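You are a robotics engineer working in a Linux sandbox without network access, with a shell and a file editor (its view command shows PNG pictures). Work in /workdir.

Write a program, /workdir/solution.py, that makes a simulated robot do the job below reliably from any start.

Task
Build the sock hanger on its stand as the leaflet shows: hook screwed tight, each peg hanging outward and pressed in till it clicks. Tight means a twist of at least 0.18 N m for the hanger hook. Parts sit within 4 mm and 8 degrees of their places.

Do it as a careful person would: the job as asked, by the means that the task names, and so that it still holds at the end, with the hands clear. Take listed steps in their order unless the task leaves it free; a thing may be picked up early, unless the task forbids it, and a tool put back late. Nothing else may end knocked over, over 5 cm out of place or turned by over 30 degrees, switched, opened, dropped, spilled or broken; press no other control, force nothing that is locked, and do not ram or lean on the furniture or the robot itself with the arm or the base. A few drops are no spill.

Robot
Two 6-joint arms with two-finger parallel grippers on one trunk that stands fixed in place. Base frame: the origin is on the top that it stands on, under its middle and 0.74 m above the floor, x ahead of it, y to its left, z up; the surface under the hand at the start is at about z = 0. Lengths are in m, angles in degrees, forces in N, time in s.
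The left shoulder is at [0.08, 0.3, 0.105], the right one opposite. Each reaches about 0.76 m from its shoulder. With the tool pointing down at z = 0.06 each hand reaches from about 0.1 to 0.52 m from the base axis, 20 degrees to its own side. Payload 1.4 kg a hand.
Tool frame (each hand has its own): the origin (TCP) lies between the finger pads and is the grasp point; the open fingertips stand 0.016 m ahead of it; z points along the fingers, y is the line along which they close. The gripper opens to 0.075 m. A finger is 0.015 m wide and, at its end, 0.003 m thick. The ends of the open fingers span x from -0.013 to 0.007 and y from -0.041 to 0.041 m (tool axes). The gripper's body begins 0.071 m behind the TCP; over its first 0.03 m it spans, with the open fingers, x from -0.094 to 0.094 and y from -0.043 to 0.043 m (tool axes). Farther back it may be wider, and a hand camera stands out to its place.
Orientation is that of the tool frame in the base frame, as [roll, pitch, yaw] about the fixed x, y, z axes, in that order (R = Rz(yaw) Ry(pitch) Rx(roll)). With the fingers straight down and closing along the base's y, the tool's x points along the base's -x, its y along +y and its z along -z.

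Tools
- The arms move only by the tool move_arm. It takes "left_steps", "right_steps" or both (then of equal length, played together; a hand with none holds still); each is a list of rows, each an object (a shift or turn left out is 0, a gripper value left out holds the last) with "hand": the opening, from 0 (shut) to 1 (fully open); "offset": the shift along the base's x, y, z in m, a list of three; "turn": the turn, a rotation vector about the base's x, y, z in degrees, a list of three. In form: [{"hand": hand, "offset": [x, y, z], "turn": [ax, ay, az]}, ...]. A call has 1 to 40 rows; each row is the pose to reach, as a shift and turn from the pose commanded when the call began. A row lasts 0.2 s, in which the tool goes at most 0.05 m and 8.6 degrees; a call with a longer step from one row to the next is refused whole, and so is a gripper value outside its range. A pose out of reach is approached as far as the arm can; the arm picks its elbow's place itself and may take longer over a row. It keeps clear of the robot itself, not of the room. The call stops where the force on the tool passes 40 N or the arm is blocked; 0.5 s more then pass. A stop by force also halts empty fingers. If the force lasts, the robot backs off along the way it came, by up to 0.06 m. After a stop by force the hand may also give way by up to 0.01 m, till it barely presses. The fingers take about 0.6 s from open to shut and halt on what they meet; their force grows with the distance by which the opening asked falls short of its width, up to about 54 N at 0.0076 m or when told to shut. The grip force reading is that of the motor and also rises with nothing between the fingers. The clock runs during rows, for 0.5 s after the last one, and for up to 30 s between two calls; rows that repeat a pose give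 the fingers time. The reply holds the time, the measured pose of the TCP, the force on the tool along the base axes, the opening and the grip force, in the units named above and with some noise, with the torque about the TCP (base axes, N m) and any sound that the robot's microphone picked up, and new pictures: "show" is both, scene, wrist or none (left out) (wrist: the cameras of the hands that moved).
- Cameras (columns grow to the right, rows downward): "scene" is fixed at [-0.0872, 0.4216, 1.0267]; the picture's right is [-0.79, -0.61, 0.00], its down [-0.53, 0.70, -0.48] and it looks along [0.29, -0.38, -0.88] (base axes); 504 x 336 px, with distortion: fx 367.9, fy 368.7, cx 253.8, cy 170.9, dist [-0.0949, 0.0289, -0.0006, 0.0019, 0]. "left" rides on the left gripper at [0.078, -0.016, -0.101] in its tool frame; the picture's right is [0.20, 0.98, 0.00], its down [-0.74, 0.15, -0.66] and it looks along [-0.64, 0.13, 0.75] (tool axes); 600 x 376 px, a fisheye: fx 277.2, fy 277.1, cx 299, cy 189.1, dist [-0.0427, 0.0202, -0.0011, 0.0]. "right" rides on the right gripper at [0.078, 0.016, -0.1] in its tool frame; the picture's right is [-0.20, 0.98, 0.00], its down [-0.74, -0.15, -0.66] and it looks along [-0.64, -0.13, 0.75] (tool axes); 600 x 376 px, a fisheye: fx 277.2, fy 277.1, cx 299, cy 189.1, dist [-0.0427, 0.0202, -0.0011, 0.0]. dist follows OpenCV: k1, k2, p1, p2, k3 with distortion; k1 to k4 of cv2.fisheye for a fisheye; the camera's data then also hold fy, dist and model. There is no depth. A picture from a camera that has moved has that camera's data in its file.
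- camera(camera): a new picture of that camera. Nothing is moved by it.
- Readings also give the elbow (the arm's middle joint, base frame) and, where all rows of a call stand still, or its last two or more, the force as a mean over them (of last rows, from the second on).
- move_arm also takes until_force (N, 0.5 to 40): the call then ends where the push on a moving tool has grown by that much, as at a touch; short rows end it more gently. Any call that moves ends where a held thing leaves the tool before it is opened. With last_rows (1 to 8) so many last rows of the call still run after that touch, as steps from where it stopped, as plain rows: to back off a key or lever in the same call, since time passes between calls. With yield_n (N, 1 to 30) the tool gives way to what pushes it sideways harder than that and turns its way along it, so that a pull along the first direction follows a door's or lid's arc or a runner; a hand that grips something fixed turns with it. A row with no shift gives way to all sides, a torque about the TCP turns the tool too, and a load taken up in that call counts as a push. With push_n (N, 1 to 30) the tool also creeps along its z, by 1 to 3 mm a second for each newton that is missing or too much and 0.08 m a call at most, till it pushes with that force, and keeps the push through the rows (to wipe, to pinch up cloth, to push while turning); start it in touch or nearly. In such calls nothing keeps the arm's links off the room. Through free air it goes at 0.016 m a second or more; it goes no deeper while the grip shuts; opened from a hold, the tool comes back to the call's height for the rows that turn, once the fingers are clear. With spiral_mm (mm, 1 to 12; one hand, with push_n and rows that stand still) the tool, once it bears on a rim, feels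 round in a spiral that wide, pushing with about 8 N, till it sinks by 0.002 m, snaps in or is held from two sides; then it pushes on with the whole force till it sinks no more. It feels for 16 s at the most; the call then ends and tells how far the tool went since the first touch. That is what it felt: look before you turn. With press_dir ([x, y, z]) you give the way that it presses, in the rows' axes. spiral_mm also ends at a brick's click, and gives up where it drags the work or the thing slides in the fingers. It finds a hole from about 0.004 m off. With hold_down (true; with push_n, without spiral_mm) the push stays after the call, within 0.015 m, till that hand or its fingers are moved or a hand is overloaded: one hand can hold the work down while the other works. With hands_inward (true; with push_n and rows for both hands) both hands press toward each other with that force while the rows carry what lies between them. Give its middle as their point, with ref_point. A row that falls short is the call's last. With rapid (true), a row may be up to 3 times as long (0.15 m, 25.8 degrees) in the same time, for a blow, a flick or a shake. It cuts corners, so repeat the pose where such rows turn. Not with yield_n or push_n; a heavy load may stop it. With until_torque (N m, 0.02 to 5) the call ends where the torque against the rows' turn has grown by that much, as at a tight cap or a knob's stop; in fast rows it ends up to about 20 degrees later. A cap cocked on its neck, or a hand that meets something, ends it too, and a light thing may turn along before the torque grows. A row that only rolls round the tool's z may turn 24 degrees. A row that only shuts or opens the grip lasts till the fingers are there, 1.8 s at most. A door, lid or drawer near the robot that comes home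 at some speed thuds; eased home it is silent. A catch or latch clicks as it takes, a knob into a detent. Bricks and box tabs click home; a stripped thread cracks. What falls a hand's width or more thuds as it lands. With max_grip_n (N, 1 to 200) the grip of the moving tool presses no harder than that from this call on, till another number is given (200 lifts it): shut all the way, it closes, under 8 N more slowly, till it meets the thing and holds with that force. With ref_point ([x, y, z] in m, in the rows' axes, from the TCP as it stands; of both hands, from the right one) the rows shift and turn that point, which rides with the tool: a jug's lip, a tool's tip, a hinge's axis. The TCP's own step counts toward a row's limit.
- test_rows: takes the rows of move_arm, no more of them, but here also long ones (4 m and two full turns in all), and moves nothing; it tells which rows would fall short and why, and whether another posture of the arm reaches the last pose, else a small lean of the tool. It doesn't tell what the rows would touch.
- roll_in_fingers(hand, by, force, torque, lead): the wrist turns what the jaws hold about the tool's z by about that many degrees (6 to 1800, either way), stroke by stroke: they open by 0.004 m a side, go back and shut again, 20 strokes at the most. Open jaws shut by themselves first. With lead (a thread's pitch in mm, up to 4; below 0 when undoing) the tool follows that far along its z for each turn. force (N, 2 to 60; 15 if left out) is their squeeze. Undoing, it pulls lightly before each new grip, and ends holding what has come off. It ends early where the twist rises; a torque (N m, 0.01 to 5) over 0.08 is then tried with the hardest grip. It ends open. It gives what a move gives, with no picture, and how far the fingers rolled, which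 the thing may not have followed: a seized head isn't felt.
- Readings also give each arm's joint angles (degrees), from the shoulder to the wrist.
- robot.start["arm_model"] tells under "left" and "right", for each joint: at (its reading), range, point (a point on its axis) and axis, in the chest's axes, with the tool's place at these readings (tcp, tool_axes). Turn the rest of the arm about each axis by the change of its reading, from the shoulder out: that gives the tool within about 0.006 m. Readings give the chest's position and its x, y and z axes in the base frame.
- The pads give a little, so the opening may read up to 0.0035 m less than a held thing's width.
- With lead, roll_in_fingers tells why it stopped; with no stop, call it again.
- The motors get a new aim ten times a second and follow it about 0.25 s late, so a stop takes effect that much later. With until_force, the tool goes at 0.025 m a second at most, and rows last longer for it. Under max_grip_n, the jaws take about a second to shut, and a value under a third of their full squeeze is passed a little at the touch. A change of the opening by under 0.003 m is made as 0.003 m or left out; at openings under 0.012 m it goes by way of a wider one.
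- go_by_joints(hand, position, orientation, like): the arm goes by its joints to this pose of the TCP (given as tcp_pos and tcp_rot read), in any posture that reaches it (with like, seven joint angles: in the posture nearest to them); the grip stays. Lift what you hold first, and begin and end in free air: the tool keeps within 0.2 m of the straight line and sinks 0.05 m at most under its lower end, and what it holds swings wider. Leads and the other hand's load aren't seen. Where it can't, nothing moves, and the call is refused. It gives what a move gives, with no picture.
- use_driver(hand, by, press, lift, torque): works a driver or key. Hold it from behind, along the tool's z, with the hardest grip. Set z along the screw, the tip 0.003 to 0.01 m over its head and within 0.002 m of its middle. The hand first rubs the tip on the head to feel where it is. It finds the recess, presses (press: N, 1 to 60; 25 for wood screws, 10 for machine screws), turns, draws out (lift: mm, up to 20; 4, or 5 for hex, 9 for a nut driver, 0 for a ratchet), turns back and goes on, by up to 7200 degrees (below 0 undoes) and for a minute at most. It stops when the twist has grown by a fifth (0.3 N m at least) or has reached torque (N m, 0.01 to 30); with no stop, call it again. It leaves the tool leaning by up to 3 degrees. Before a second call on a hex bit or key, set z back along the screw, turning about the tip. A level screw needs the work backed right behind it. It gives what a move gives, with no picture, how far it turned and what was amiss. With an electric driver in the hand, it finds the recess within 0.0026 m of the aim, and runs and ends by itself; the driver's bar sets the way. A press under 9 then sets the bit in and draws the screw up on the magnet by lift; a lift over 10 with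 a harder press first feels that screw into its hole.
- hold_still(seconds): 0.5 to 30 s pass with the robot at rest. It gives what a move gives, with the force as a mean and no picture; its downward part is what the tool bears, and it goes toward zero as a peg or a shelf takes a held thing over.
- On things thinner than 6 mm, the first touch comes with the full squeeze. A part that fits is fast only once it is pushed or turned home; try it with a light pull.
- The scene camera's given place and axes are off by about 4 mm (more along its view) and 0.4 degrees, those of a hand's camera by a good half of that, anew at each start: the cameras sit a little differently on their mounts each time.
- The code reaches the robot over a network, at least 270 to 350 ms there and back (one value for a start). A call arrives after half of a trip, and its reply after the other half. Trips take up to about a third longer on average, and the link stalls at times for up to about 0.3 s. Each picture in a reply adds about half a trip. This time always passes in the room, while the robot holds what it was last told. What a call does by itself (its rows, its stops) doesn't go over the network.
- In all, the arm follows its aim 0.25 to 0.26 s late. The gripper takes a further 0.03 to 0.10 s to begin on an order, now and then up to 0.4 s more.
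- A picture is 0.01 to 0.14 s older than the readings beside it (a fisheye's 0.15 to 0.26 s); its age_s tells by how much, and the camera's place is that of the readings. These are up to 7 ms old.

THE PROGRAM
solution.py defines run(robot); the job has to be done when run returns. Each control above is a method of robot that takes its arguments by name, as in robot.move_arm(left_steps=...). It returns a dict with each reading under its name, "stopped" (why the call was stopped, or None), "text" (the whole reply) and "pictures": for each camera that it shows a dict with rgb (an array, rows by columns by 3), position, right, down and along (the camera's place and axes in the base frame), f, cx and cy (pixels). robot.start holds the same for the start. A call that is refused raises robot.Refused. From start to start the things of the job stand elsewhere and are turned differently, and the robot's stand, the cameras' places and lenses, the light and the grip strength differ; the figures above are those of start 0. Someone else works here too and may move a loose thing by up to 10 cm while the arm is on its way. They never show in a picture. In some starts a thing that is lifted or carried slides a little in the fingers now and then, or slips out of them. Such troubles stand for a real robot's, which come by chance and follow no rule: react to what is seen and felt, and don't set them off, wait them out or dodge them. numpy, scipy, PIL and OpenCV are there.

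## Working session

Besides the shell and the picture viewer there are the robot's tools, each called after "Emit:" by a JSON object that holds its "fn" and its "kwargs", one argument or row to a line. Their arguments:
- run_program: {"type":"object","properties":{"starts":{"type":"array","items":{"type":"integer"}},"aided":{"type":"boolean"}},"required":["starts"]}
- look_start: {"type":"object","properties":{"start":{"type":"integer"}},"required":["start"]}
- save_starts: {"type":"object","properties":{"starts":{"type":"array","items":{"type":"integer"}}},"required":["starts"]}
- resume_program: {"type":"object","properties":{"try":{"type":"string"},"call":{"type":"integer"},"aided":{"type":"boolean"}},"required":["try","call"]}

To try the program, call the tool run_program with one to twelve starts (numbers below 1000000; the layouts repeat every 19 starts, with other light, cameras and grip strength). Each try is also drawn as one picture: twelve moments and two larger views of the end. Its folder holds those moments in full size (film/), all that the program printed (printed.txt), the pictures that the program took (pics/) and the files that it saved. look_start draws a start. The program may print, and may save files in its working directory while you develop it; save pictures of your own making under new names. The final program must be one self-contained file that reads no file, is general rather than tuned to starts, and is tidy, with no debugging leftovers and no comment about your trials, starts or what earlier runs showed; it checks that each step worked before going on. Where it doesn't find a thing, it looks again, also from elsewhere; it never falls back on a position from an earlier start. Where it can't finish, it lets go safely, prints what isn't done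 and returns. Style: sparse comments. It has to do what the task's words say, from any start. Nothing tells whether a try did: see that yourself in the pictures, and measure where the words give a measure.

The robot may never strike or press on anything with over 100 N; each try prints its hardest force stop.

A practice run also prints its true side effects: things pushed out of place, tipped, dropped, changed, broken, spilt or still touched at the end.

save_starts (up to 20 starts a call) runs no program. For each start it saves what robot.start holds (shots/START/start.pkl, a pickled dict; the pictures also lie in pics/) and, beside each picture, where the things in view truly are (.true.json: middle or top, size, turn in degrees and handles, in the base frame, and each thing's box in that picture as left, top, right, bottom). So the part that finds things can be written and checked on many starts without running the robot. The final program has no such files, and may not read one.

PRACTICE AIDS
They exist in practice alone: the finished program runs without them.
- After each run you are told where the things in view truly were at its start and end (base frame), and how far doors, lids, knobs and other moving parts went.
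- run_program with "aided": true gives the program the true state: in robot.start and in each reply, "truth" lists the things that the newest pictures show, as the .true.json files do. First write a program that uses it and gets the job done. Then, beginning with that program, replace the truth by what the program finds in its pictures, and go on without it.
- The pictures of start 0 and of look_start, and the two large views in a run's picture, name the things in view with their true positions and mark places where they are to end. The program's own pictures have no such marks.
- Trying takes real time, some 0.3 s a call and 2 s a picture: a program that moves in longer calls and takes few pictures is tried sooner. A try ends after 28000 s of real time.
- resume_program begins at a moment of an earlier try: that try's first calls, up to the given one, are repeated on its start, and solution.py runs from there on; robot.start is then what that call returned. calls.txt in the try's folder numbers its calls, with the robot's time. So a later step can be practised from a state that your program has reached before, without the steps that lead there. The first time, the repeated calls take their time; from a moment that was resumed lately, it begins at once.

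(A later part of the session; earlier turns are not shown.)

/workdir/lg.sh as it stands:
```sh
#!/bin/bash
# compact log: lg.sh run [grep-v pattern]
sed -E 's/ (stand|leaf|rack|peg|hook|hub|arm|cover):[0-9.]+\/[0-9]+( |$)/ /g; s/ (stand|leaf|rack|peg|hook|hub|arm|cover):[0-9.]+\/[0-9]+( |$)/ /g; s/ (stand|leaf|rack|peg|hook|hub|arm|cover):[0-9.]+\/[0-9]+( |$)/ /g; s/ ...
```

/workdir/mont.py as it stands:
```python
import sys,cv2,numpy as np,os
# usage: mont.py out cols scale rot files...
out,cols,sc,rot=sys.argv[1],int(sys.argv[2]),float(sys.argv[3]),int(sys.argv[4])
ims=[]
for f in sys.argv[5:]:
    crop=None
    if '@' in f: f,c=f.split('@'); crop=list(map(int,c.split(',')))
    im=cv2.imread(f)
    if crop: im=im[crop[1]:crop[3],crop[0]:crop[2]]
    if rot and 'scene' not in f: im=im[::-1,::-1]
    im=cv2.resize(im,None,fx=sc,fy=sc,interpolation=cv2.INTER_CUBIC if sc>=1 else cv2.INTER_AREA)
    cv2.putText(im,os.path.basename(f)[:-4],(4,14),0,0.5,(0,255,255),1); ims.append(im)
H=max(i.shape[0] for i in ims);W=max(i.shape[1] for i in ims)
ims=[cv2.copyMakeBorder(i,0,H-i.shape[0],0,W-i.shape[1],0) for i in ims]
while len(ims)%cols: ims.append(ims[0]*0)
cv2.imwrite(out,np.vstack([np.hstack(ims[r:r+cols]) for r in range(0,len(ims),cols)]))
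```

```bash
cd /workdir && ./lg.sh 032_start4756 | sed -n '/^\[349\] PLAN/,/^\[408\] HOME/p' | cut -c1-200 | head -90; ls runs/032_start4756/ov | wc -l
```

```text
[349] PLAN peg [ 390.8 -298.1 42. ] right [0, 0, 0]/90/65 slot 5 
[350] look right eye [ 0.5 -0.1 1.6 -0. 0.2 0. ] 0.2s
[352] look right eye [-0.1 0.7 -0.1 -0.2 -0.1 -0.2] peg:0.55/131[-0.7 -1.1 -0.1 -0. -0. -0.7] 0.2s
[356] took peg [ 0.5 0. 0.2 0. -0.1 0. ] open 18.5
[358] look right eye [ 0. -0. 0.6 -0.2 0.1 0.1] hub:0.69/26 *peg:0.52/280[ 0. 0.5 0.8 -0.3 -1. 0.5] 0.4s
[358] part off [ 1.5 1.4 27.6 1. 0.5 0.6] tip 27.6 F [-1.9 0. -0.3] M [ 0.01 -0.05 0. ] lag [-2.4 -0.2 -1.3]
[359] look right eye [ 0.2 -0.4 -0.1 -0. -0.1 0. ] hub:0.56/35 *peg:0.49/280[-0. 0.4 0.7 -0.4 -0.9 0.6] 0.4s
[359] part off [ 0.1 -2.1 12.5 -0.3 1. -0.2] tip 12.5 F [-0.3 -0.9 -0.5] M [-0.04 0. 0. ] lag [5.3 0.6 2.4]
[365] look right eye [ 0.1 -0.2 0.1 0. -0. 0.1] hub:0.64/18 *peg:0.52/280[-0.1 0.5 0.7 -0.4 -0.9 0.6] 0.4s
[365] part off [ 1.6 0.5 12.2 0.7 -0.6 -0.1] tip 12.1 F [2.6 1.2 1.9] M [-0.02 0.07 0.02] lag [-1. -2.5 -0.4]
[365] wiggle
[366] look right eye [-0.2 0.2 0.1 -0. 0. -0. ] hub:0.43/26 *peg:0.51/280[-0. 0.5 0.7 -0.4 -1. 0.6] 0.4s
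[366] part off [-0.9 0.9 12.2 0.5 -0.3 0.2] tip 12.2 F [2.7 0.6 0.1] M [-0.01 0.03 -0.03] lag [-1. -0.7 -0.1]
[366] wiggle
[367] look right eye [ 0.1 -0.1 0. -0. 0. -0. ] hub:0.50/27 *peg:0.50/280[ 0. 0.5 0.8 -0.4 -1. 0.6] 0.4s
[367] part off [-0.7 -0.9 12.3 0.6 -0.1 0. ] tip 12.3 F [-1.6 -0.3 -0.5] M [ 0.02 -0.04 0. ] lag [-1.4 -0. -0.3]
[367] part off [-0.7 -0.9 12.3 0.6 -0.1 0. ] tip 12.3 F [-1.6 -0.3 -0.5] M [ 0.02 -0.04 0. ] lag [-1.4 -0. -0.3]
[369] look right eye [ 0.2 -0.6 -0.1 -0. 0.1 -0. ] hub:0.55/33 *peg:0.51/280[ 0. 0.4 0.7 -0.4 -1.1 0.7] 0.4s
[369] part off [-0.4 -1.8 20.8 0. -0.1 -0.2] tip 20.8 F [-2.4 -1. -0.8] M [ 0.02 -0.01 -0.01] lag [ 0.3 0.4 -0.8]
[372] look right eye [-0.2 -0.1 0. 0.1 -0. 0. ] hub:0.35/14 *peg:0.49/280[-0.1 0.5 0.7 -0.3 -0.8 0.5] 0.4s
[372] part off [ 1.7 0.5 12.2 0.5 -0.9 -0.1] tip 12.2 F [2.2 0.8 1.9] M [-0.04 0.06 -0.01] lag [-4.9 -2. -0.5]
[372] wiggle
[373] look right eye [-0.2 0. 0.1 0. 0. 0. ] hub:0.32/10 *peg:0.48/280[-0.1 0.5 0.7 -0.4 -0.8 0.6] 0.4s
[373] part off [-0.3 1.6 12.1 1.1 -0.4 0.4] tip 12.1 F [2.3 1.6 1.1] M [0. 0.04 0.01] lag [-5.3 -0.6 -0.5]
[373] wiggle
[374] look right eye [ 0.2 -0. -0.1 0. -0. 0. ] hub:0.57/16 *peg:0.51/280[-0. 0.5 0.7 -0.4 -1. 0.6] 0.4s
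[374] part off [ 0.4 -1.2 12.2 0.9 -0.4 0. ] tip 12.2 F [-1.3 -0.9 -0.3] M [ 0.02 -0.02 0.01] lag [-5. -0.7 -0.7]
[374] part off [ 0.4 -1.2 12.2 0.9 -0.4 0. ] tip 12.2 F [-1.3 -0.9 -0.3] M [ 0.02 -0.02 0.01] lag [-5. -0.7 -0.7]
[376] look right eye [ 0.2 -0.5 -0.1 0. 0. 0. ] hub:0.45/26 *peg:0.51/280[-0. 0.5 0.7 -0.4 -1.1 0.7] 0.4s
[376] part off [ 0.3 -2.7 18.4 0.5 -0.1 -0.1] tip 18.3 F [-1.7 -0.8 -1.3] M [-0.01 0.02 0.02] lag [-0.3 0.1 -1.2]
[378] look right eye [-0.2 0.1 0.2 0. 0. 0. ] hub:0.09/18 *peg:0.52/280[-0.1 0.5 0.7 -0.4 -0.9 0.6] 0.4s
[378] part off [ 1.1 1.3 12.4 0.2 -0.7 0.3] tip 12.3 F [ 2. -0.4 1.8] M [-0.03 0.08 -0.01] lag [-5. -2.1 -1.8]
[378] wiggle
[379] look right eye [-0.6 0.3 -0. -0. 0. 0. ] hub:0.44/16 *peg:0.48/280[-0.1 0.5 0.6 -0.4 -0.9 0.6] 0.4s
[379] part off [-1.4 1.7 12.1 0.7 -0.6 0.9] tip 12.1 F [-3.4 -0.7 -1.1] M [ 0.01 -0.02 -0.02] lag [-4.7 -0.3 -2. ]
[379] wiggle
[380] look right eye [ 0.7 -0.2 0. 0.1 -0. -0.1] hub:0.06/7 *peg:0.51/280[-0.1 0.5 0.7 -0.4 -1.1 0.6] 0.4s
[380] part off [ 3.6 0.2 12.3 1.3 -1.3 -0.4] tip 12.3 F [4.6 2.1 1.5] M [0.04 0.03 0. ] lag [-6.5 -2.4 0.3]
[380] part off [ 3.6 0.2 12.3 1.3 -1.3 -0.4] tip 12.3 F [4.6 2.1 1.5] M [0.04 0.03 0. ] lag [-6.5 -2.4 0.3]
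[382] look right eye [ 0.2 -0.6 -0.4 -0.1 0. 0. ] hub:0.44/27 *peg:0.50/280[-0. 0.5 0.7 -0.4 -1.2 0.8] 0.4s
[382] part off [-0.4 -2.6 18.5 0.3 0.1 0.1] tip 18.5 F [-2.7 -1.5 0.5] M [ 0.01 -0.01 -0.01] lag [-0.4 -0.1 -0.8]
[383] look right eye [-0.2 0. -0.2 0.1 0. 0. ] hub:0.56/18 *peg:0.49/280[-0.1 0.5 0.7 -0.5 -1.1 0.7] 0.4s
[383] part off [ 0.6 -2. 12.3 0.3 -0.4 0.3] tip 12.3 F [1.6 0.7 1.5] M [-0.01 0.07 -0.06] lag [-5. -0.8 -1.7]
[383] wiggle
[384] look right eye [-0. 0.1 -0. 0. 0. 0. ] hub:0.59/14 *peg:0.49/280[-0.1 0.5 0.7 -0.5 -1.1 0.7] 0.4s
[384] part off [ 1.1 -1.2 12.3 0.4 -0.5 0.2] tip 12.3 F [3.5 1. 1.5] M [ 0. 0.08 -0.02] lag [-5.4 -1.2 -1.3]
[384] wiggle
[385] look right eye [ 0.3 -0.2 0.2 0. 0. -0. ] hub:0.64/21 *peg:0.48/280[-0. 0.5 0.7 -0.5 -1.2 0.7] 0.4s
[385] part off [-0.2 -2. 12.3 0.8 -0.4 0.1] tip 12.3 F [2.7 0.5 0. ] M [0.01 0.01 0.05] lag [-6. -0.6 -0.6]
[385] part off [-0.2 -2. 12.3 0.8 -0.4 0.1] tip 12.3 F [2.7 0.5 0. ] M [0.01 0.01 0.05] lag [-6. -0.6 -0.6]
[387] look right eye [-0.3 0.3 -0.1 -0. -0. 0.1] hub:0.25/15 *peg:0.51/280[-0.1 0.5 0.7 -0.5 -1.2 0.7] 0.3s
[387] part off [ 0.8 0.6 18.1 0. 0.1 0.1] tip 18.1 F [-3.5 -1.5 -1.2] M [ 0.03 -0.01 0.01] lag [-0. -0.6 -0.6]
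[393] look right eye [ 0. -0.1 0.5 -0. -0. 0. ] hub:0.15/12 *peg:0.44/280[-0.1 0.5 0.6 -0.5 -1.2 0.7] 0.3s
[393] part off [ 0.7 1.1 12.5 0.5 -0.7 -0.6] tip 12.5 F [3.5 1.5 0.9] M [-0.03 0.07 0. ] lag [-3. -1. -0.1]
[393] wiggle
[394] look right eye [-0.1 0.2 0.1 0. 0. -0. ] hub:0.10/10 *peg:0.48/280[-0.1 0.5 0.6 -0.5 -1.2 0.7] 0.3s
[394] part off [-0.7 2.5 12.3 0.7 -0.4 0.5] tip 12.3 F [3.2 0.8 1.1] M [-0.03 0.06 -0.01] lag [-2.2 -0.4 -0.5]
[394] wiggle
[395] look right eye [-0.3 -0. -0.1 -0.1 0. -0. ] hub:0.28/10 *peg:0.47/280[-0.1 0.6 0.6 -0.5 -1.2 0.7] 0.4s
[395] part off [-0.1 1.7 12.2 0.5 -0.3 0.4] tip 12.2 F [-3.6 -1.3 -1.3] M [ 0.03 -0.02 0.01] lag [-2.4 -0.2 -0.5]
[395] part off [-0.1 1.7 12.2 0.5 -0.3 0.4] tip 12.2 F [-3.6 -1.3 -1.3] M [ 0.03 -0.02 0.01] lag [-2.4 -0.2 -0.5]
[397] look right eye [ 0.1 0.1 0. -0. -0. 0. ] hub:0.55/40 *peg:0.48/280[-0.1 0.5 0.7 -0.5 -1.3 0.7] 0.4s
[397] part off [-1.5 -4.1 14.8 0. 0.2 0.2] tip 14.8 F [-1.1 0.4 -0.7] M [-0.02 -0.02 -0.04] lag [4.1 1. 3. ]
[402] look right eye [ 0. -0.5 -0.2 -0. 0. -0. ] hub:0.60/29 *peg:0.48/280[-0.1 0.5 0.7 -0.6 -1.4 0.8] 0.4s
[402] part off [ 2.9 -5.8 12.4 0.3 -0.6 -0.4] tip 12.4 F [3.3 0.7 1.7] M [-0.05 0.1 -0.01] lag [-4.2 -1.6 -1. ]
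[402] wiggle
[403] look right eye [0.2 0.1 0.2 0. 0. 0. ] arm:0.95/108 *peg:0.49/280[-0.1 0.5 0.7 -0.6 -1.4 0.8] 0.4s
[403] part off [ 0.8 -4.4 12.5 0.3 -0.6 0.2] tip 12.5 F [9.2 3.9 4. ] M [-0.05 0.11 -0.03] lag [-4.6 -1.5 -2.2]
[403] wiggle
[404] look right eye [-0. -0.1 -0. -0.1 0. -0. ] arm:0.88/71 *peg:0.44/278[-0.1 0.6 0.6 -0.6 -1.4 0.8] 0.4s
[404] part off [-0.5 -6.2 6.1 -0.4 -0.1 -0.2] tip 6.0 F [-3.1 -0.7 -0.7] M [ 0.04 -0.03 0.02] lag [1.5 0. 0.5]
[405] look right eye [-0. 0.1 -0.2 -0. 0. 0. ] arm:0.88/69 *peg:0.46/276[-0.1 0.7 0.6 -0.6 -1.3 0.8] 0.4s
[405] part off [-0.7 -6.6 3.5 -0.4 -0.1 -0.5] tip 3.5 F [ 1. -0.4 0.3] M [0. 0.01 0.01] lag [-1.4 0.1 -0.9]
[408] look right eye [-0.4 0.4 0.3 0. 0. -0.1] hub:0.45/38 peg:0.65/277[-0.1 0.3 0. 1.2 0.3 0. ] 0.4s
[408] released peg [506.4 77.8 107.5] yaw 1.7 tilt 0.7
[408] HOME? peg 5 [-0.6 -4.5 3.3 0.7 0.3 -1. ] False
496
```

```bash
cd /workdir && wc -l src/*.py && cat src/k_skills.py
```

```text
   104 src/a_geom.py
   160 src/b_shape.py
   176 src/c_view.py
   136 src/d_fit.py
   128 src/e_parts.py
    97 src/f_chain.py
   274 src/g_hand.py
    90 src/h_kinds.py
   248 src/i_world.py
   114 src/j_plan.py
   273 src/k_skills.py
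   163 src/l_choose.py
   240 src/m_job.py
   215 src/n_fasten.py
    98 src/o_run.py
    84 src/z_dev.py
  2600 total


# ---------------------------------------------------------------- looking, travelling, picking up

JOSTLED = doubt(0.3, 0.3, 0.05, 0.05, 0.05, 0.5)
SLID = doubt(5, 0.1, 5, 0.1, 10, 0.1)
PLAY = doubt(1, 1, 0.2, 0.2, 0.2, 1.2)
SEATED = doubt(1, 1, 1.5, 1.5, 1.5, 1.5)
WIDE_OPEN = 0.055
FITS = 0.44


class Skills:
    def __init__(self, robot):
        self.robot = robot
        self.hands = left, right = [Hand(robot, name) for name in HANDS]
        left.mate, right.mate = right, left
        self.world, self.busy, self.seen, self.wary = World(self.hands), None, None, 0.0

    def look(self, hand, reply=None, focus=None, spread=ON_TABLE):
        """Fits what is known to a picture of a hand's camera. Returns the bodies by thing."""
        world = self.world
        if reply is None or hand.name not in reply["pictures"]:
            reply = self.robot.camera(camera=hand.name)
        view, eye = hand.view(reply), hand.eye()
        world.mask_robot(view, eye.T, [hand.mate])

        def shows(thing):
            X = apply(inv(eye.T), thing.middle())
            return norm(X) < 0.3 + 2 * thing.shape.radius and X[2] > 0.4 * norm(X) - thing.shape.radius

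        def known():
            bodies = {t: t.body(t.cov + JOSTLED if t.built else t.cov) for t in shown
                      if (t.built or t.kind is None) and t is not focus}
            racked = [t for t in shown if t.racked is not None and t is not focus and world.rack in bodies]
            for t in racked:
                bodies[world.rack].shapes.append((t.shape, t.racked))
            if hand.thing:
                bodies[hand.thing] = self.held_body(hand, hand.thing.taken)
            return bodies, [Body(t.shape, t.T) for t in shown if t not in bodies and t is not focus and t not in racked]

        shown = [t for t in world.standing() if shows(t)]
        bodies, blockers = known()
        anchors = [b for t, b in bodies.items() if t is not world.leaflet]
        unsure = math.sqrt(np.trace(eye.cov[:3, :3]) + 0.12 ** 2 * np.trace(eye.cov[3:, 3:]))
        if unsure > 0.002:
            tries = []
            for _ in range(3 if unsure > 0.006 else 1):
                eye.T = eye.prior.copy()
                tries.append((search(view, eye, anchors, eye, blockers, blur=min(8.0, 2 + 700 * unsure)), eye.T))
            value, eye.T = max(tries, key=lambda t: t[0])
            if value < 0.45:
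                eye.T = eye.prior.copy()
        if world.of(HOOKS, True) and world.stand in bodies:
            self.follow_hanger(view, eye, bodies)
            bodies, blockers = known()
        rest = list(bodies.values()) + blockers
        if focus:
            bodies[focus] = self.find(view, eye, focus, rest, spread, min(unsure, 0.01))
        if hand.thing:
            bodies[hand.thing] = self.follow_held(view, Body([], eye.T), hand, [b for b in rest if not b.held])
        refine(view, eye, list(bodies.values()), blockers)
        if any(b.score > FITS and b.seen > 30 for b in bodies.values() if not b.held):
            hand.learn(eye)
        for t, b in bodies.items():
            if b.score > FITS and b.seen > 25 and b.cov is not None:
                t.T = hand.mount @ b.T if b.held else b.T
                if t.built or t.kind is None:
                    t.cov = b.left + doubt(0.1, 0.1, 0.02, 0.02, 0.02, 0.05)
        for t in world.things:
            if t.racked is not None and t is not focus:
                t.T = world.rack.T @ t.racked
        self.seen = view, eye
        return bodies

    def held_body(self, hand, T):
        return Body(hand.thing.shape, inv(hand.mount) @ T, hand.thing.kind.held, True, inv(T))

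    def follow_held(self, view, eye, hand, others):
        """The held part as it was taken, unless the picture fits clearly better with it slid between the fingers."""
        body, slid = self.held_body(hand, hand.thing.taken), self.held_body(hand, hand.thing.T)
        search(view, eye, [body], body, others, count=100, rounds=5, blur=4)
        refine(view, eye, [body], others, reaches=(3, 2))
        search(view, eye, [slid], slid, others, SLID, blur=10)
        slid = self.held_body(hand, hand.mount @ slid.T)
        refine(view, eye, [slid], others, reaches=(3, 2))
        if slid.score > max(FITS, body.score + 0.09 + 3 / (slid.seen + 1)) and slid.seen > 0.6 * body.seen:
            hand.thing.taken = hand.mount @ slid.T
            return slid
        return body

    def follow_hanger(self, view, eye, bodies):
        """The hanger has some play in the stand; moves all its parts by what a picture shows of that."""
        stand, parts = self.world.stand, [t for t in self.world.things if t.built and t.hand is None]
        firm = [t for t in parts if t.kind in (ARMS, COVERS)]
        whole = Body([(t.shape, t.T) for t in firm], np.eye(4), PLAY, pivot=raised(stand.T, 0.09))
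        others = [b for t, b in bodies.items() if t not in firm and t is not stand]
        if search(view, eye, [whole], whole, others + [bodies[stand]], count=100, rounds=5, blur=4) > 0.4:
            refine(view, eye, [whole, bodies[stand]], others, reaches=(3, 2))
        if whole.score > 0.5 and whole.seen > 80:
            for t in parts:
                t.T = whole.T @ t.T

    def find(self, view, eye, thing, blockers, spread, unsure):
        """Searches round the poses that a thing may be in."""
        found, cov = [], spread + doubt(*[400 * unsure] * 3, *[100 * unsure] * 3)
        for T in [thing.T] + thing.others + thing.lookalikes():
            body = Thing(thing.shape, T).body(spread)
            search(view, eye, [body], body, blockers, cov, blur=8 if spread[0, 0] > 1e-5 else 4)
            d = body.off() * (1 if spread is ASKEW else np.array([1, 1, 0, 0, 0, 1]))
            body.prior = nudge(body.prior @ body.pivot, d) @ inv(body.pivot)
            trial = copy.copy(body)
            refine(view, Body([], eye.T, doubt(1, 1, 1, 0.3, 0.3, 0.3)), [trial], blockers)
            found.append((trial.score - 0.012 * len(found[:1]) - 3 / (trial.seen + 1), body))
        return max(found, key=lambda f: f[0])[1]

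    def travel(self, hand, T, opening=None, picture=False, but=()):
        """To a true pose, round everything that is known."""
        read, q = hand.reach(T)
        if hand.chain.room(q) < 0:
            raise Trouble("a place is out of reach")
        span = hand.width() if opening is None else max(opening, hand.opening)
        for margin, wary in ((0.022, self.wary), (0.016, self.wary / 2), (0.011, 0.0)):
            path = route(hand, q, obstacles(self.world, hand, but), span, margin, wary)
            if path:
                break
        else:
            raise Trouble("no free way for the arm")
        poses, fix = [], inv(hand.chain.tool(hand.q)) @ hand.read
        for a, b in zip(path, path[1:]):
            track = [hand.chain.tool(a + (b - a) * s) @ fix for s in np.linspace(0, 1, 9)]
            d = np.array([between(A, B) for A, B in zip(track, track[1:])])
            n = int(8 * max(norm(d[:, :3], axis=1).max() / 0.04, norm(d[:, 3:], axis=1).max() / (7.5 * DEG))) + 1
            shares = np.r_[0.4, np.arange(1, n + 1) + 0.2, n + 0.8] / (n + 1)
            poses += [hand.chain.tool(a + (b - a) * s) @ fix for s in list(shares) + [1]]
        hand.trim[:] = 0
        poses[-1] = read
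        rows = []
        for P in poses:
            rows += hand.steps(P, 0.048, 8.4 * DEG, rows[-1] if rows else None)
        reply = hand.send(rows, opening, picture)
        self.wary = min(0.04, self.wary + 0.015) if reply["stopped"] else 0.8 * self.wary
        hand.insist(reply)
        hand.sent, hand.drift = blend(hand.sent, hand.read, hand.drift), max(0.1, hand.drift / (1 + hand.drift))
        return reply

    def park(self, hand, azimuth=65):
        T = parking(self.world, hand, azimuth)
        if norm(hand.miss(T)) > 0.03:
            self.travel(hand, T)

    def glance(self):
        reply = self.robot.camera(camera="scene")
        view = View(reply["pictures"]["scene"])
        eye = Body([], view.T)
        self.world.mask_robot(view, view.T, self.hands)
        self.world.find_sides(view)
        self.world.find_fixtures(view, eye)
        if self.world.leaflet:
            self.world.discover(view, eye)

    def survey(self):
        for azimuth in (None, 75, 20, -15):
            if azimuth is not None:
                for hand in self.hands:
                    self.park(hand, azimuth)
            self.glance()
            if self.world.complete():
                return

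    def vantage(self, hand, spot, turn=0.0, heights=(0.15, 0.19, 0.23)):
        """A pose from which a hand's camera looks down on a spot of the table, or None."""
        way, around = math.atan2(*(spot[:2] - hand.chain.base[:2])[::-1]), obstacles(self.world, hand, parked=True)
        for back, tilt in ((0.03, 10), (0.03, 22), (0.07, 22), (0.12, 30), (0.2, 40), (-0.03, 5)):
            for height in heights:
                T = pose(np.r_[spot[:2], height] - rot(UP * way) @ (back, 0, 0), aim(way + turn, tilt * DEG))
                if hand.room(T) > 5 * DEG and around.gap(hand.shapes(T, STROKE), 0.035) > 0.03:
                    return T
        return None

    def get_bearings(self, hand):
        """Pictures of a fixture from a few sides, from which the filter learns the arm's error."""
        spots = [self.world.stand.middle(), self.world.rack.middle()]
        spot = spots[int(norm((spots[0] - hand.chain.base)[:2]) > 0.55)]
        for turn, height in ((0, 0.2), (45, 0.17), (-45, 0.17)):
            T = self.vantage(hand, spot, turn * DEG, [height])
            if T is not None:
                reply = self.travel(hand, T, STROKE if turn == 0 else WIDE_OPEN, picture=True)
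                hand.find_fingers(reply)
                self.scan(hand, reply)

    def inspect(self, spot, turn=0.0):
        """Looks for missing parts round a spot, with the nearer hand."""
        for hand in sorted(self.hands, key=lambda h: norm(h.chain.base[:2] - spot[:2]) - 0.1 * (h is self.busy)):
            T = self.vantage(hand, spot, turn * DEG)
            if T is not None:
                self.use(hand)
                return self.scan(hand, self.travel(hand, T, STROKE, picture=True))

    def scan(self, hand, reply=None):
        self.look(hand, reply)
        self.world.discover(*self.seen)

    def hunt(self, centre):
        """Looks for missing parts: where one last was, from farther off, and then all over the table."""
        ring = [centre[:2] + offset for offset in circle(0.11, 4, phase=45 * DEG)]
        table = [np.array([x, y]) for x in (0.2, 0.42) for y in np.arange(self.world.sides[0] + 0.15, self.world.sides[1], 0.2)]
        table.sort(key=lambda spot: norm(spot - centre[:2]))
        looks = [(self.scan, self.busy), (self.inspect, centre), (self.glance,), (self.inspect, centre, 50),
                 (self.inspect, centre, -50), (self.survey,)] + [(self.inspect, spot) for spot in ring + table]
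        for look, *args in looks:
            if self.world.missing():
                with contextlib.suppress(Trouble):
                    look(*args)
        for thing, turn in itertools.product(list(self.world.things), (0, 50, -50)):
            if thing in self.world.things and thing.sure <= GLIMPSED:
                with contextlib.suppress(Trouble):
                    self.inspect(thing.middle(), turn)

    def use(self, hand):
        self.busy = hand
        self.park(hand.mate)

    def unmoved(self, hand, thing, grasp, reply, spread):
        """Looks at a part that is to be taken. Tells whether it is about where it was thought to be."""
        before = thing.T
        self.locate(hand, thing, reply, spread)
        moved = between(before @ grasp.T, thing.T @ grasp.T)
        return norm(moved[:3]) < 0.02 and norm(moved[3:]) < 15 * DEG

    def pick(self, hand, thing, grasp):
        hover, otherwise = thing.kind.hover, Trouble(f"the {thing.kind.name} lies otherwise than it seemed")
        for _ in range(3):
            reply = self.travel(hand, self.above(hand, thing.T @ grasp.T, hover), max(WIDE_OPEN, grasp.open), picture=True)
            there = self.unmoved(hand, thing, grasp, reply, ASKEW if thing.askew else ON_TABLE)
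            if strain(hand, thing.T @ grasp.T, grasp.open, obstacles(self.world, hand, [thing]), thing.kind.lift, 0.2) is None:
                raise otherwise
            if there:
                break
        hand.go(self.above(hand, thing.T @ grasp.T, 0.7 * hover), opening=grasp.open)
        try:
            reply = hand.go(raised(thing.T @ grasp.T, 0.006), step=0.008, picture=True)
            if not self.unmoved(hand, thing, grasp, reply, SEATED if thing.askew else doubt(2, 2, 0.15, 0.1, 0.1, 2)):
                raise otherwise
            hand.settle(thing.T @ grasp.T, (1.2, 1.2, 1.2), tries=4)
            offset = between(grasp.T, inv(thing.T) @ hand.T) * [1, 0, 1, 0, 1, 0]
            hand.grip(0.0)
            if abs(hand.opening - grasp.width + 0.001) > 0.003:
                hand.grip(grasp.open)
                raise Lost(thing, "was missed by the fingers")
        except Trouble:
            self.rise(hand, hover)
            raise
        hand.take(thing, grasp, inv(nudge(grasp.T, offset)))
        self.rise(hand, thing.kind.lift, 0.008)

    def above(self, hand, T, height):
        """As far above a pose as asked, or as the arm gets."""
        for share in (1, 0.85, 0.7, 0.55, 0.4, 0.2, 0):
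            if hand.room(raised(T, share * height)) > (1.5 if share > 0.4 else 0.2) * DEG:
                break
        return raised(T, share * height)

    def rise(self, hand, height, step=0.02, picture=False):
        return hand.go(self.above(hand, hand.T, height), step, picture=picture)

    def locate(self, hand, thing, reply, spread):
        body = self.look(hand, reply, thing, spread)[thing]
        if body.seen <= 25:
            raise Trouble(f"the {thing.kind.name} is out of sight")
        if body.score <= FITS:
            raise Lost(thing, "is not where it was")
        thing.sure, thing.cov, thing.racked, thing.others = 1.0, body.left, None, []
```

```bash
cd /workdir && ls runs/032_start4756/ov | sed -n '/^35[0-9]\|^36[0-9]\|^40[0-9]\|^43[0-9]/p' | tr '\n' ' '; cat src/m_job.py; cat src/l_choose.py
```

```text
# ---------------------------------------------------------------- putting parts in their places

PIN = 0.0125


class Builder(Skills):
    def __init__(self, robot):
        super().__init__(robot)
        self.twist = 0.0

    @property
    def filled(self):
        return {(t.kind, t.slot): t for t in self.world.things if t.built}

    def place(self, kind, slot):
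        """Where a part belongs, going by the parts under it as they were last seen."""
        if kind is HUBS:
            return self.world.stand.T @ shift(0, 0, 0.070)
        hub = self.filled[HUBS, 0].T
        hub = flat(*hub[:3, 3], yaw_of(hub))
        if kind is ARMS:
            return hub @ flat(0, 0, 0.020, slot * 45 * DEG) @ shift(0.030, 0, 0)
        if kind is PEGS:
            arm = self.filled[ARMS, slot].T
            return flat(*apply(arm, (0.0905, 0, 0.0145)), yaw_of(arm))
        return hub @ shift(0, 0, 0.032 if kind is COVERS else 0.050)

    def make_room(self):
        """Slides the leaflet back, by three centimetres at most, if the far peg would hang against it."""
        leaflet, first = self.world.leaflet, self.world.leaflet.T
        for _ in range(3):
            gap = 0.0525 * LEAFLET_SLOPE - apply(inv(leaflet.T) @ self.world.stand.T, (0.1485, 0, 0))[0]
            way, ways = min(0.024 - gap, 0.032 - between(first, leaflet.T)[0]), []
            if gap > 0.017 or way < 0.005:
                return
            ahead = leaflet.T[:3, 0]
            for hand in self.hands:
                around = obstacles(self.world, hand, parked=True)
                for z, heading, tilt in itertools.product((0.11, 0.14), range(-45, 46, 15), (35, 45, 55, 65, 75)):
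                    R = aim(heading * DEG, tilt * DEG)
                    T = leaflet.T @ pose(np.array([z * LEAFLET_SLOPE - 0.010, 0, z]) - R @ TIP, R)
                    cost = strain(hand, pose(-0.012 * ahead) @ T, 0.0, around, 0.0)
                    if cost is not None and hand.room(pose(way * ahead) @ T) > 3 * DEG:
                        ways.append((cost + lean_cost(tilt, 55) + abs(heading) / 40 + 10 * z, hand, T))
            if not ways:
                return
            _, hand, T = min(ways, key=lambda w: w[0])
            self.use(hand)
            self.look(hand, self.travel(hand, pose(-0.025 * ahead) @ T, 0.0, picture=True))
            hand.go(pose(way * ahead) @ T, 0.005, True)
            leaflet.T = pose(np.clip(hand.miss(T, TIP) @ ahead, 0, way) * ahead) @ leaflet.T
            leaflet.cov = doubt(3, 3, 0.1, 0.1, 0.1, 2)
            self.look(hand, hand.go(pose(-0.025 * ahead) @ T, picture=True), leaflet, leaflet.cov)

    def variants(self, kind):
        """The ways in which a part may be offered to its place, with their costs."""
        if kind is PEGS:
            return [(np.eye(4), 0.0), (pose((-0.0004, 0, 0), rot((0, -5 * DEG, 0))), 2.0)]
        count, phase = {HUBS: (4, self.twist), COVERS: (12, 0), HOOKS: (24, 0)}.get(kind, (1, 0))
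        return [(flat(0, 0, 0, phase + k * 2 * math.pi / count), 0.0) for k in range(count)]

    def goals(self, kind, slot):
        return [(self.place(kind, slot) @ V, extra) for V, extra in self.variants(kind)]

    def empty(self, kind):
        return [slot for slot in range(kind.count) if (kind, slot) not in self.filled]

    def bearing(self, hand):
        x, y = (self.world.stand.T[:3, 3] - hand.chain.base)[:2]
        return math.atan2(y, x)

    def proud(self, hand, place):
        tip = hand.thing.kind.tip
        return (apply(hand.T @ hand.thing.felt(), tip) - apply(place, tip))[2]

    def sight(self, hand):
        """The line from the camera to the held part's tip, and the way down, in the tool's axes."""
        ray = apply(hand.thing.T, hand.thing.kind.tip) - hand.mount[:3, 3]
        return ray / norm(ray), -hand.T[2, :3]

    def feel(self, hand, height):
        """A picture tells least about how far off a peg is; the height at which its pin meets the arm tells more."""
        ray, down = self.sight(hand)
        early = height - PIN
        if not 0.0006 < abs(early) < 0.004:
            return False
        along = early * (ray @ down) / ((ray @ down) ** 2 + 0.04)
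        hand.thing.offset += along * ray + (early - along * (ray @ down)) * down
        return True

    def lower(self, hand, tool, height):
        """Goes down by stages, circling where the part catches. Tells whether it got home."""
        kind, tip = hand.thing.kind, apply(hand.thing.T, hand.thing.kind.tip)
        height(hand.go(tool(kind.entry + 0.005), picture=True))
        hand.settle(tool(kind.entry + 0.004), (0.7, 0.7, 3), tip)
        level, reach = kind.entry, 0.0055
        for _ in range(8):
            dz, drift = max(level - reach, kind.proud - 0.002), np.zeros(3)
            now = height(hand.go(tool(dz), 0.003, True, picture=True))
            if kind is PEGS and now > level - 0.002 and self.feel(hand, now):
                return False
            for radius, turns in ((0.0025, 3), (0.0045, 6)):
                if now > max(level - 0.002, kind.proud + 0.0015):
                    now = height(hand.wiggle(pose(-drift) @ tool(dz), radius, tip, 1.5 * DEG, turns, picture=True))
                    drift = np.clip(0.7 * hand.miss(tool(dz), tip), -0.002, 0.002) * (1, 1, 0)
            if now < kind.proud + 0.0015 or now > level - 0.002:
                break
            level, reach = now, 0.009
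        return now < kind.proud + kind.slack

    def seat(self, hand, place):
        """Lowers the held part into its place, or lifts it out again; place() tells where that now is."""
        thing, aside = hand.thing, np.zeros(3)
        kind = thing.kind

        def tool(dz):
            return raised(place() @ inv(thing.felt()) @ pose(aside), dz)

        def height(reply):
            self.look(hand, reply)
            return self.proud(hand, place())

        away = between(hand.T, tool(kind.entry))
        if norm(away[:3]) > 0.015 or norm(away[3:]) > 8 * DEG:
            height(self.travel(hand, self.above(hand, tool(kind.entry), 0.012), picture=True))
        ray, down = self.sight(hand)
        thing.offset, ahead = kind.beyond * ray, ray - (ray @ down) * down
        for step in (0, 0, 0, -2, 2, -4, 4) if kind is PEGS else (0,):
            aside = step * MM * ahead / norm(ahead)
            if self.lower(hand, tool, height):
                return True
            hand.go(raised(hand.T, max(0.0, kind.entry + 0.005 - self.proud(hand, place()))), 0.005, True)
        hand.go(self.above(hand, tool(kind.entry), 0.009), 0.005)
        return False

    def fit(self, hand, slot):
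        """Brings the held part home, in the given slot or else in another, and tells in which.
        The hub's square foot can't be seen, so it is tried both ways round."""
        thing = hand.thing
        kind = thing.kind
        dislike = {k: 7.0 * (k != slot) for k in self.empty(kind)}
        for _ in range(3 if kind.count > 1 else 6):
            grasp, offers = thing.hold(), [(k, V, extra) for k in dislike for V, extra in self.variants(kind)]
            goals = [(self.place(kind, k) @ V, extra + dislike[k]) for k, V, extra in offers]
            if kind is HOOKS:
                goals = [(T, abs(wrap(heading_of(T @ grasp.T) - self.bearing(hand) - 45 * DEG)) / (15 * DEG)) for T, _ in goals]
            choice = Planner(self.world, kind, 0.2).placing(hand, grasp, goals, thing)[1]
            if choice is None:
                break
            slot, variant, _ = offers[choice]
            try:
                if self.seat(hand, lambda: self.place(kind, slot) @ variant):
                    return slot
                self.twist = 45 * DEG - self.twist
            except Trouble:
                if not hand.thing:
                    raise
                self.rise(hand, 0.02)
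            dislike[slot] += 5.0 if kind is PEGS else 3.0
        raise Trouble(f"the {kind.name} does not go in")

    def start_thread(self, hand):
        """Gives the hook its first part turn, as far round as the hand gets."""
        T, centre, angle = raised(hand.T, -0.0015), self.place(HOOKS, 0)[:3, 3], 0.0
        while angle > -100 * DEG and hand.room(raised(swung(T, centre, angle - 10 * DEG), 0.012)) > 3 * DEG:
            angle -= 10 * DEG
        hand.sweep(T, centre, angle)

    def release(self, hand, others=(), spread=SEATED):
        """Lets go, rises and looks how the part has come to rest."""
        grasp = hand.thing.grasp
        hand.relax()
        thing = hand.let_go()
        if grasp.rough and abs(hand.T[2, 1]) > 0.7:  # the lower finger first has to slip out from under it
            hand.grip(grasp.width + 0.004)
            hand.go(raised(hand.T @ shift(0, 0, -0.02), -0.004), 0.004, True)
        hand.grip(grasp.open)
        reply = self.rise(hand, 0.03, 0.01, True)
        thing.askew, thing.others = True, list(others)
        self.locate(hand, thing, reply, spread)
        return thing

    def set_down(self, hand, spot):
        thing = hand.thing
        kind = thing.kind
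        self.look(hand, self.travel(hand, self.above(hand, spot @ inv(thing.T), 0.018), picture=True))
        T = spot @ inv(thing.T)
        hand.go(raised(T, 0.007))
        hand.settle(raised(T, 0.006), (3, 3, 2), tries=2)
        hand.go(raised(T, -0.004), 0.003, True)
        rests = sorted(kind.rests, key=lambda rest: -rest[2, :3] @ spot[2, :3])
        steady = rests[0][2, :3] @ spot[2, :3] > 0.99
        self.release(hand, [kind.rested(spot, rest) for rest in rests[:0 if steady else 2]], doubt(3, 3, 1.5, 1.5, 1.5, 2))
        thing.T, thing.askew, thing.upset = kind.rested(thing.T), False, thing.upset or not steady

    def put_aside(self, hand):
        thing, planner = hand.thing, Planner(self.world, hand.thing.kind, 0.5)
        self.rise(hand, 0.02)
        grasp, thing.upset = thing.hold(), True
        for rest in filter(grasp.suits, thing.kind.rests):
            for spot in itertools.islice(planner.spots(thing, [rest]), 2000):
                if planner.cost(hand, grasp, spot, 0.03) < 2.5:
                    return self.set_down(hand, spot)
        raise Trouble(f"no room to set the {thing.kind.name} down")

    def is_home(self, thing, slot):
        kind = thing.kind
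        D = inv(self.place(kind, slot)) @ thing.T
        turned = kind in (ARMS, PEGS) and abs(yaw_of(D)) > 8 * DEG
        down = abs(D[2, 3]) < kind.proud + kind.slack + 0.0015
        return down and norm(D[:2, 3]) < 0.004 and tilt_of(D) < 8 * DEG and not turned

    def adopt(self, kind):
        """Counts as built the parts that are seen to sit in their places. Tells whether there were any."""
        found = [(slot, t) for slot in self.empty(kind) for t in self.world.of(kind, False) if self.is_home(t, slot)]
        for slot, thing in found:
            thing.slot, thing.cov, thing.tried = slot, SEATED if thing.cov is None else thing.cov, []
        return bool(found)

    def step(self, kind):
        """Moves one part of a kind to its place, or to where it can be taken better."""
        if self.adopt(kind):
            return
        slots = [self.goals(kind, slot) for slot in range(kind.count)]
        thing, hand, grasp, slot, spot = Planner(self.world, kind).next_move(slots, self.empty(kind), self.busy)
        thing.tried.append((hand, grasp))
        self.use(hand)
        self.pick(hand, thing, grasp)
        if spot is not None:
            return self.set_down(hand, spot)
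        snaps = hand.snaps
        slot = self.fit(hand, slot)
        thing.fast = kind is PEGS and hand.snaps > snaps
        if kind is HOOKS:
            self.start_thread(hand)
        self.release(hand, [raised(self.place(kind, slot), 0.7 * kind.proud)] if kind in (ARMS, PEGS) else [])
        if not self.adopt(kind):
            raise Trouble(f"the {kind.name} does not sit right")


# ---------------------------------------------------------------- choosing what goes where, and with which hand

DETOUR = 8.0


class Planner:
    """Costs of picking and placing one kind of part, in the world as it stands. Goals are (pose, cost) pairs."""

    def __init__(self, world, kind, caution=1.0):
        self.world, self.kind, self.caution, self.known = world, kind, caution, {}
        self.ways = [(hand, grasp) for grasp in kind.grasps for hand in world.hands]

    def cost(self, hand, grasp, T, rise, *but):
        if (hand, but) not in self.known:
            self.known[hand, but] = obstacles(self.world, hand, but, True)
        key = hand, grasp, but, T.tobytes()
            c = strain(hand, T @ grasp.T, grasp.open, self.known[hand, but], rise, self.caution)
            self.known[key] = math.inf if c is None else c + 0.2 * abs(hand.chain.solve(T @ grasp.T)[5])

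    def in_the_way(self, T):
        """The loose things that a part would touch as it is lowered to T."""
        if T.tobytes() not in self.known:
            path = [(self.kind.shape, raised(T, dz)) for dz in (0, 0.01, 0.02)]
            self.known[T.tobytes()] = {t for t in self.world.things if not t.built and t.hand is None
                                       and Obstacles([(t.shape, t.T)]).gap(path, 0.006) < 0.005 * self.caution}
        return self.known[T.tobytes()]

    def picking(self, hand, grasp, thing):
        if grasp.rough and grasp.rest[2, :3] @ thing.T[2, :3] < 0.9:
            return math.inf
        again = sum(h is hand and g.name[:2] == grasp.name[:2] for h, g in thing.tried)
        return self.cost(hand, grasp, thing.T, self.kind.lift, thing) + again ** 2

    def placing(self, hand, grasp, goals, thing, *gone):
        best, but = (math.inf, None), gone + (thing,) * int(thing.hand is None and thing.T[2, 3] > 0.065)
        for k, (T, extra) in enumerate(() if grasp.rough else goals):
            if extra < best[0] and self.in_the_way(T) <= {thing}:
                best = min(best, (extra + self.cost(hand, grasp, T, self.kind.entry + 0.006, *but), k), key=lambda b: b[0])
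        return best

    def direct(self, thing, goals, *gone):
        best = math.inf, None, None
        for hand, grasp in self.ways:
            if grasp.cost >= best[0]:
                break
            c = math.inf if grasp.rough else grasp.cost + self.picking(hand, grasp, thing)
            if c < best[0]:
                c += self.placing(hand, grasp, goals, thing, *gone)[0]
                best = min(best, (c, hand, grasp), key=lambda b: b[0])
        return best

    def best_ways(self, cost, count):
        found = []
        for hand, grasp in self.ways:
            if len(found) >= count and grasp.cost > sorted(f[0] for f in found)[count - 1]:
                break
            found.append((grasp.cost + cost(hand, grasp), hand, grasp))
        return sorted((f for f in found if f[0] < math.inf), key=lambda f: f[0])[:count]

    def spots(self, thing, rests):
        """Free places on the table, with room to fall over; the nearest to the way from the part to the stand first."""
        kind, start = self.kind, (thing.hand.T @ thing.T if thing.hand else thing.T)[:2, 3]
        places = np.mgrid[0.12:0.5:0.035, -0.5:0.55:0.035].reshape(2, -1).T
        height = 2 * max(apply(rest, kind.shape.middle)[2] for rest in rests)
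        places = places[norm(places - self.world.stand.T[:2, 3], axis=1) > 0.19 + height]
        length = norm(places - start, axis=1) + norm(places - self.world.stand.T[:2, 3], axis=1)
        around, room = obstacles(self.world, but=[thing]), max(0.025, height)
        for place in places[np.argsort(length)]:
            if around.gap([(ROOM, shift(*place, 0))], 0.01) > 0.001:
                for rest in rests:
                    centred = shift(*(apply(rest, kind.shape.middle) * [-1, -1, 0])) @ rest
                    for yaw in np.arange(0, max(kind.period, 0.1) if rest is kind.rests[0] else 6.2, 20 * DEG):
                        T = flat(*place, 0, yaw) @ centred
                        if around.gap([(kind.shape, T)], room + 0.001) > room:
                            yield T

    def relay(self, thing, firsts, seconds):
        """Where to set a part down so that it can be taken in one of the second ways."""
        best, found = (math.inf, None, None, None), 0

        def cheapest(ways, T):
            out = math.inf, None, None
            for c, hand, grasp in ways:
                if c < out[0]:
                    out = min(out, (c + self.cost(hand, grasp, T, self.kind.lift, thing), hand, grasp), key=lambda b: b[0])
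            return out

        for rest in self.kind.rests:
            ones, twos = ([w for w in ways if w[2].suits(rest)] for ways in (firsts, seconds))
            for T in itertools.islice(self.spots(thing, [rest]), 900 * bool(ones and twos)):
                second = cheapest(twos, T)[0]
                if second < best[0]:
                    first, hand, grasp = cheapest(ones, T)
                    found += first < math.inf
                    best = min(best, (first + second, hand, grasp, T), key=lambda b: b[0])
                found += 0.02 * (found > 0)
                if found > 20:
                    break
            if found:
                break
        return best[1:]

    def topple(self, thing, firsts):
        """Where to set an overturned arm on its edge, so that it falls on to the next side toward its bottom."""
        rest = ARMS.nearest_rest(thing.T)
        edges = [pose(R=rot((way * 55 * DEG, 0, 0))) @ rest for way in (1, -1)]
        for T in self.spots(thing, [raised(E, -lowest([(ARM, E)])) for E in edges if E[2, 2] > rest[2, 2]]):
            for _, hand, grasp in firsts:
                if self.cost(hand, grasp, raised(T, 0.005), 0.02, thing) < 1.0:
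                    return hand, grasp, T
        return None, None, None

    def detour(self, thing, firsts, goals):
        if self.kind is ARMS and tilt_of(thing.T) > 45 * DEG:
            return self.topple(thing, firsts)
        move = self.relay(thing, firsts, self.best_ways(lambda hand, grasp: self.placing(hand, grasp, goals, thing)[0], 16))
        if move[0] is None and all(grasp.rough for _, _, grasp in firsts):
            return self.relay(thing, firsts, [(grasp.cost, hand, grasp) for hand, grasp in self.ways if not grasp.rough])
        return move

    def shuffle(self, thing, slot, slots):
        """Which loosely seated peg to move on into an empty slot, so that a peg from afar can follow it into its own."""
        seated = {t.slot: t for t in self.world.of(self.kind, True) if not t.fast}
        moves, todo = {k: (self.direct(thing, slots[k], t)[0], None) for k, t in seated.items()}, set(seated) | {slot}
        moves[slot] = math.inf, None
        while True:
            here = min(todo, key=lambda k: moves[k][0])
            if here == slot or moves[here][0] == math.inf:
                return moves[slot][1]
            todo.remove(here)
            for k in todo:
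                cost, hand, grasp = self.direct(seated[here], slots[k], *[seated[k]] if k in seated else [])
                moves[k] = min(moves[k], (moves[here][0] + cost + 3, (seated[here], hand, grasp)), key=lambda m: m[0])

    def next_move(self, slots, empty, busy):
        """The part, hand, grasp and slot to go on with, and where to set the part down on the way, if need be."""
        things = self.world.of(self.kind, False)
        if not things:
            raise Trouble(f"a {self.kind.name} can't be found")
        plans = [[self.direct(t, slots[slot]) for slot in empty] for t in things]
        costs = np.minimum(DETOUR, [[p[0] for p in row] for row in plans])

        def urgency(pair):
            near = norm((things[pair[0]].middle() - self.world.stand.middle())[:2])
            return 100 * (costs[pair] >= DETOUR) + 0.3 * costs[pair] + 10 * min(near, 0.25) + (plans[pair[0]][pair[1]][1] is not busy)

        pairs = [(things[i], empty[j], *plans[i][j]) for i, j in sorted(zip(*linear_sum_assignment(costs)), key=urgency)]
        for thing, slot, cost, hand, grasp in pairs:
            move = (thing, hand, grasp) if cost < 2 * DETOUR else self.shuffle(thing, slot, slots) if self.kind is PEGS else None
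            if move:
                return *move, slot, None
        for thing, slot, *_ in pairs:
            firsts = self.best_ways(lambda hand, grasp: self.picking(hand, grasp, thing), 16)
            hand, grasp, spot = self.detour(thing, firsts, slots[slot])
            if hand:
                return thing, hand, grasp, slot, spot
        if self.caution > 0.5:
            return Planner(self.world, self.kind, 0.4).next_move(slots, empty, busy)
        raise Trouble(f"no way to get the next {self.kind.name} to its place")
```

```bash
cd /workdir && ls runs/032_start4756/ov | head -5; ls runs/032_start4756/ov | grep -E "0?(358|365|376|403|405|431|435|460)" 
```

```text
0010.pkl
0010_left.jpg
0011.pkl
0011_left.jpg
0012.pkl
0358.pkl
0358_right.jpg
0365.pkl
0365_right.jpg
0376.pkl
0376_right.jpg
0403.pkl
0403_right.jpg
0405.pkl
0405_right.jpg
0431.pkl
0431_right.jpg
0435.pkl
0435_right.jpg
0460.pkl
0460_right.jpg
```

```bash
cd /workdir && d=runs/032_start4756/ov; python3 mont.py /tmp/m1.png 2 1.0 0 $d/0358_right.jpg $d/0365_right.jpg $d/0405_right.jpg $d/0435_right.jpg && python3 -c "
from PIL import Image; print(Image.open('/tmp/m1.png').size)"
```

```text
(2400, 1504)
```

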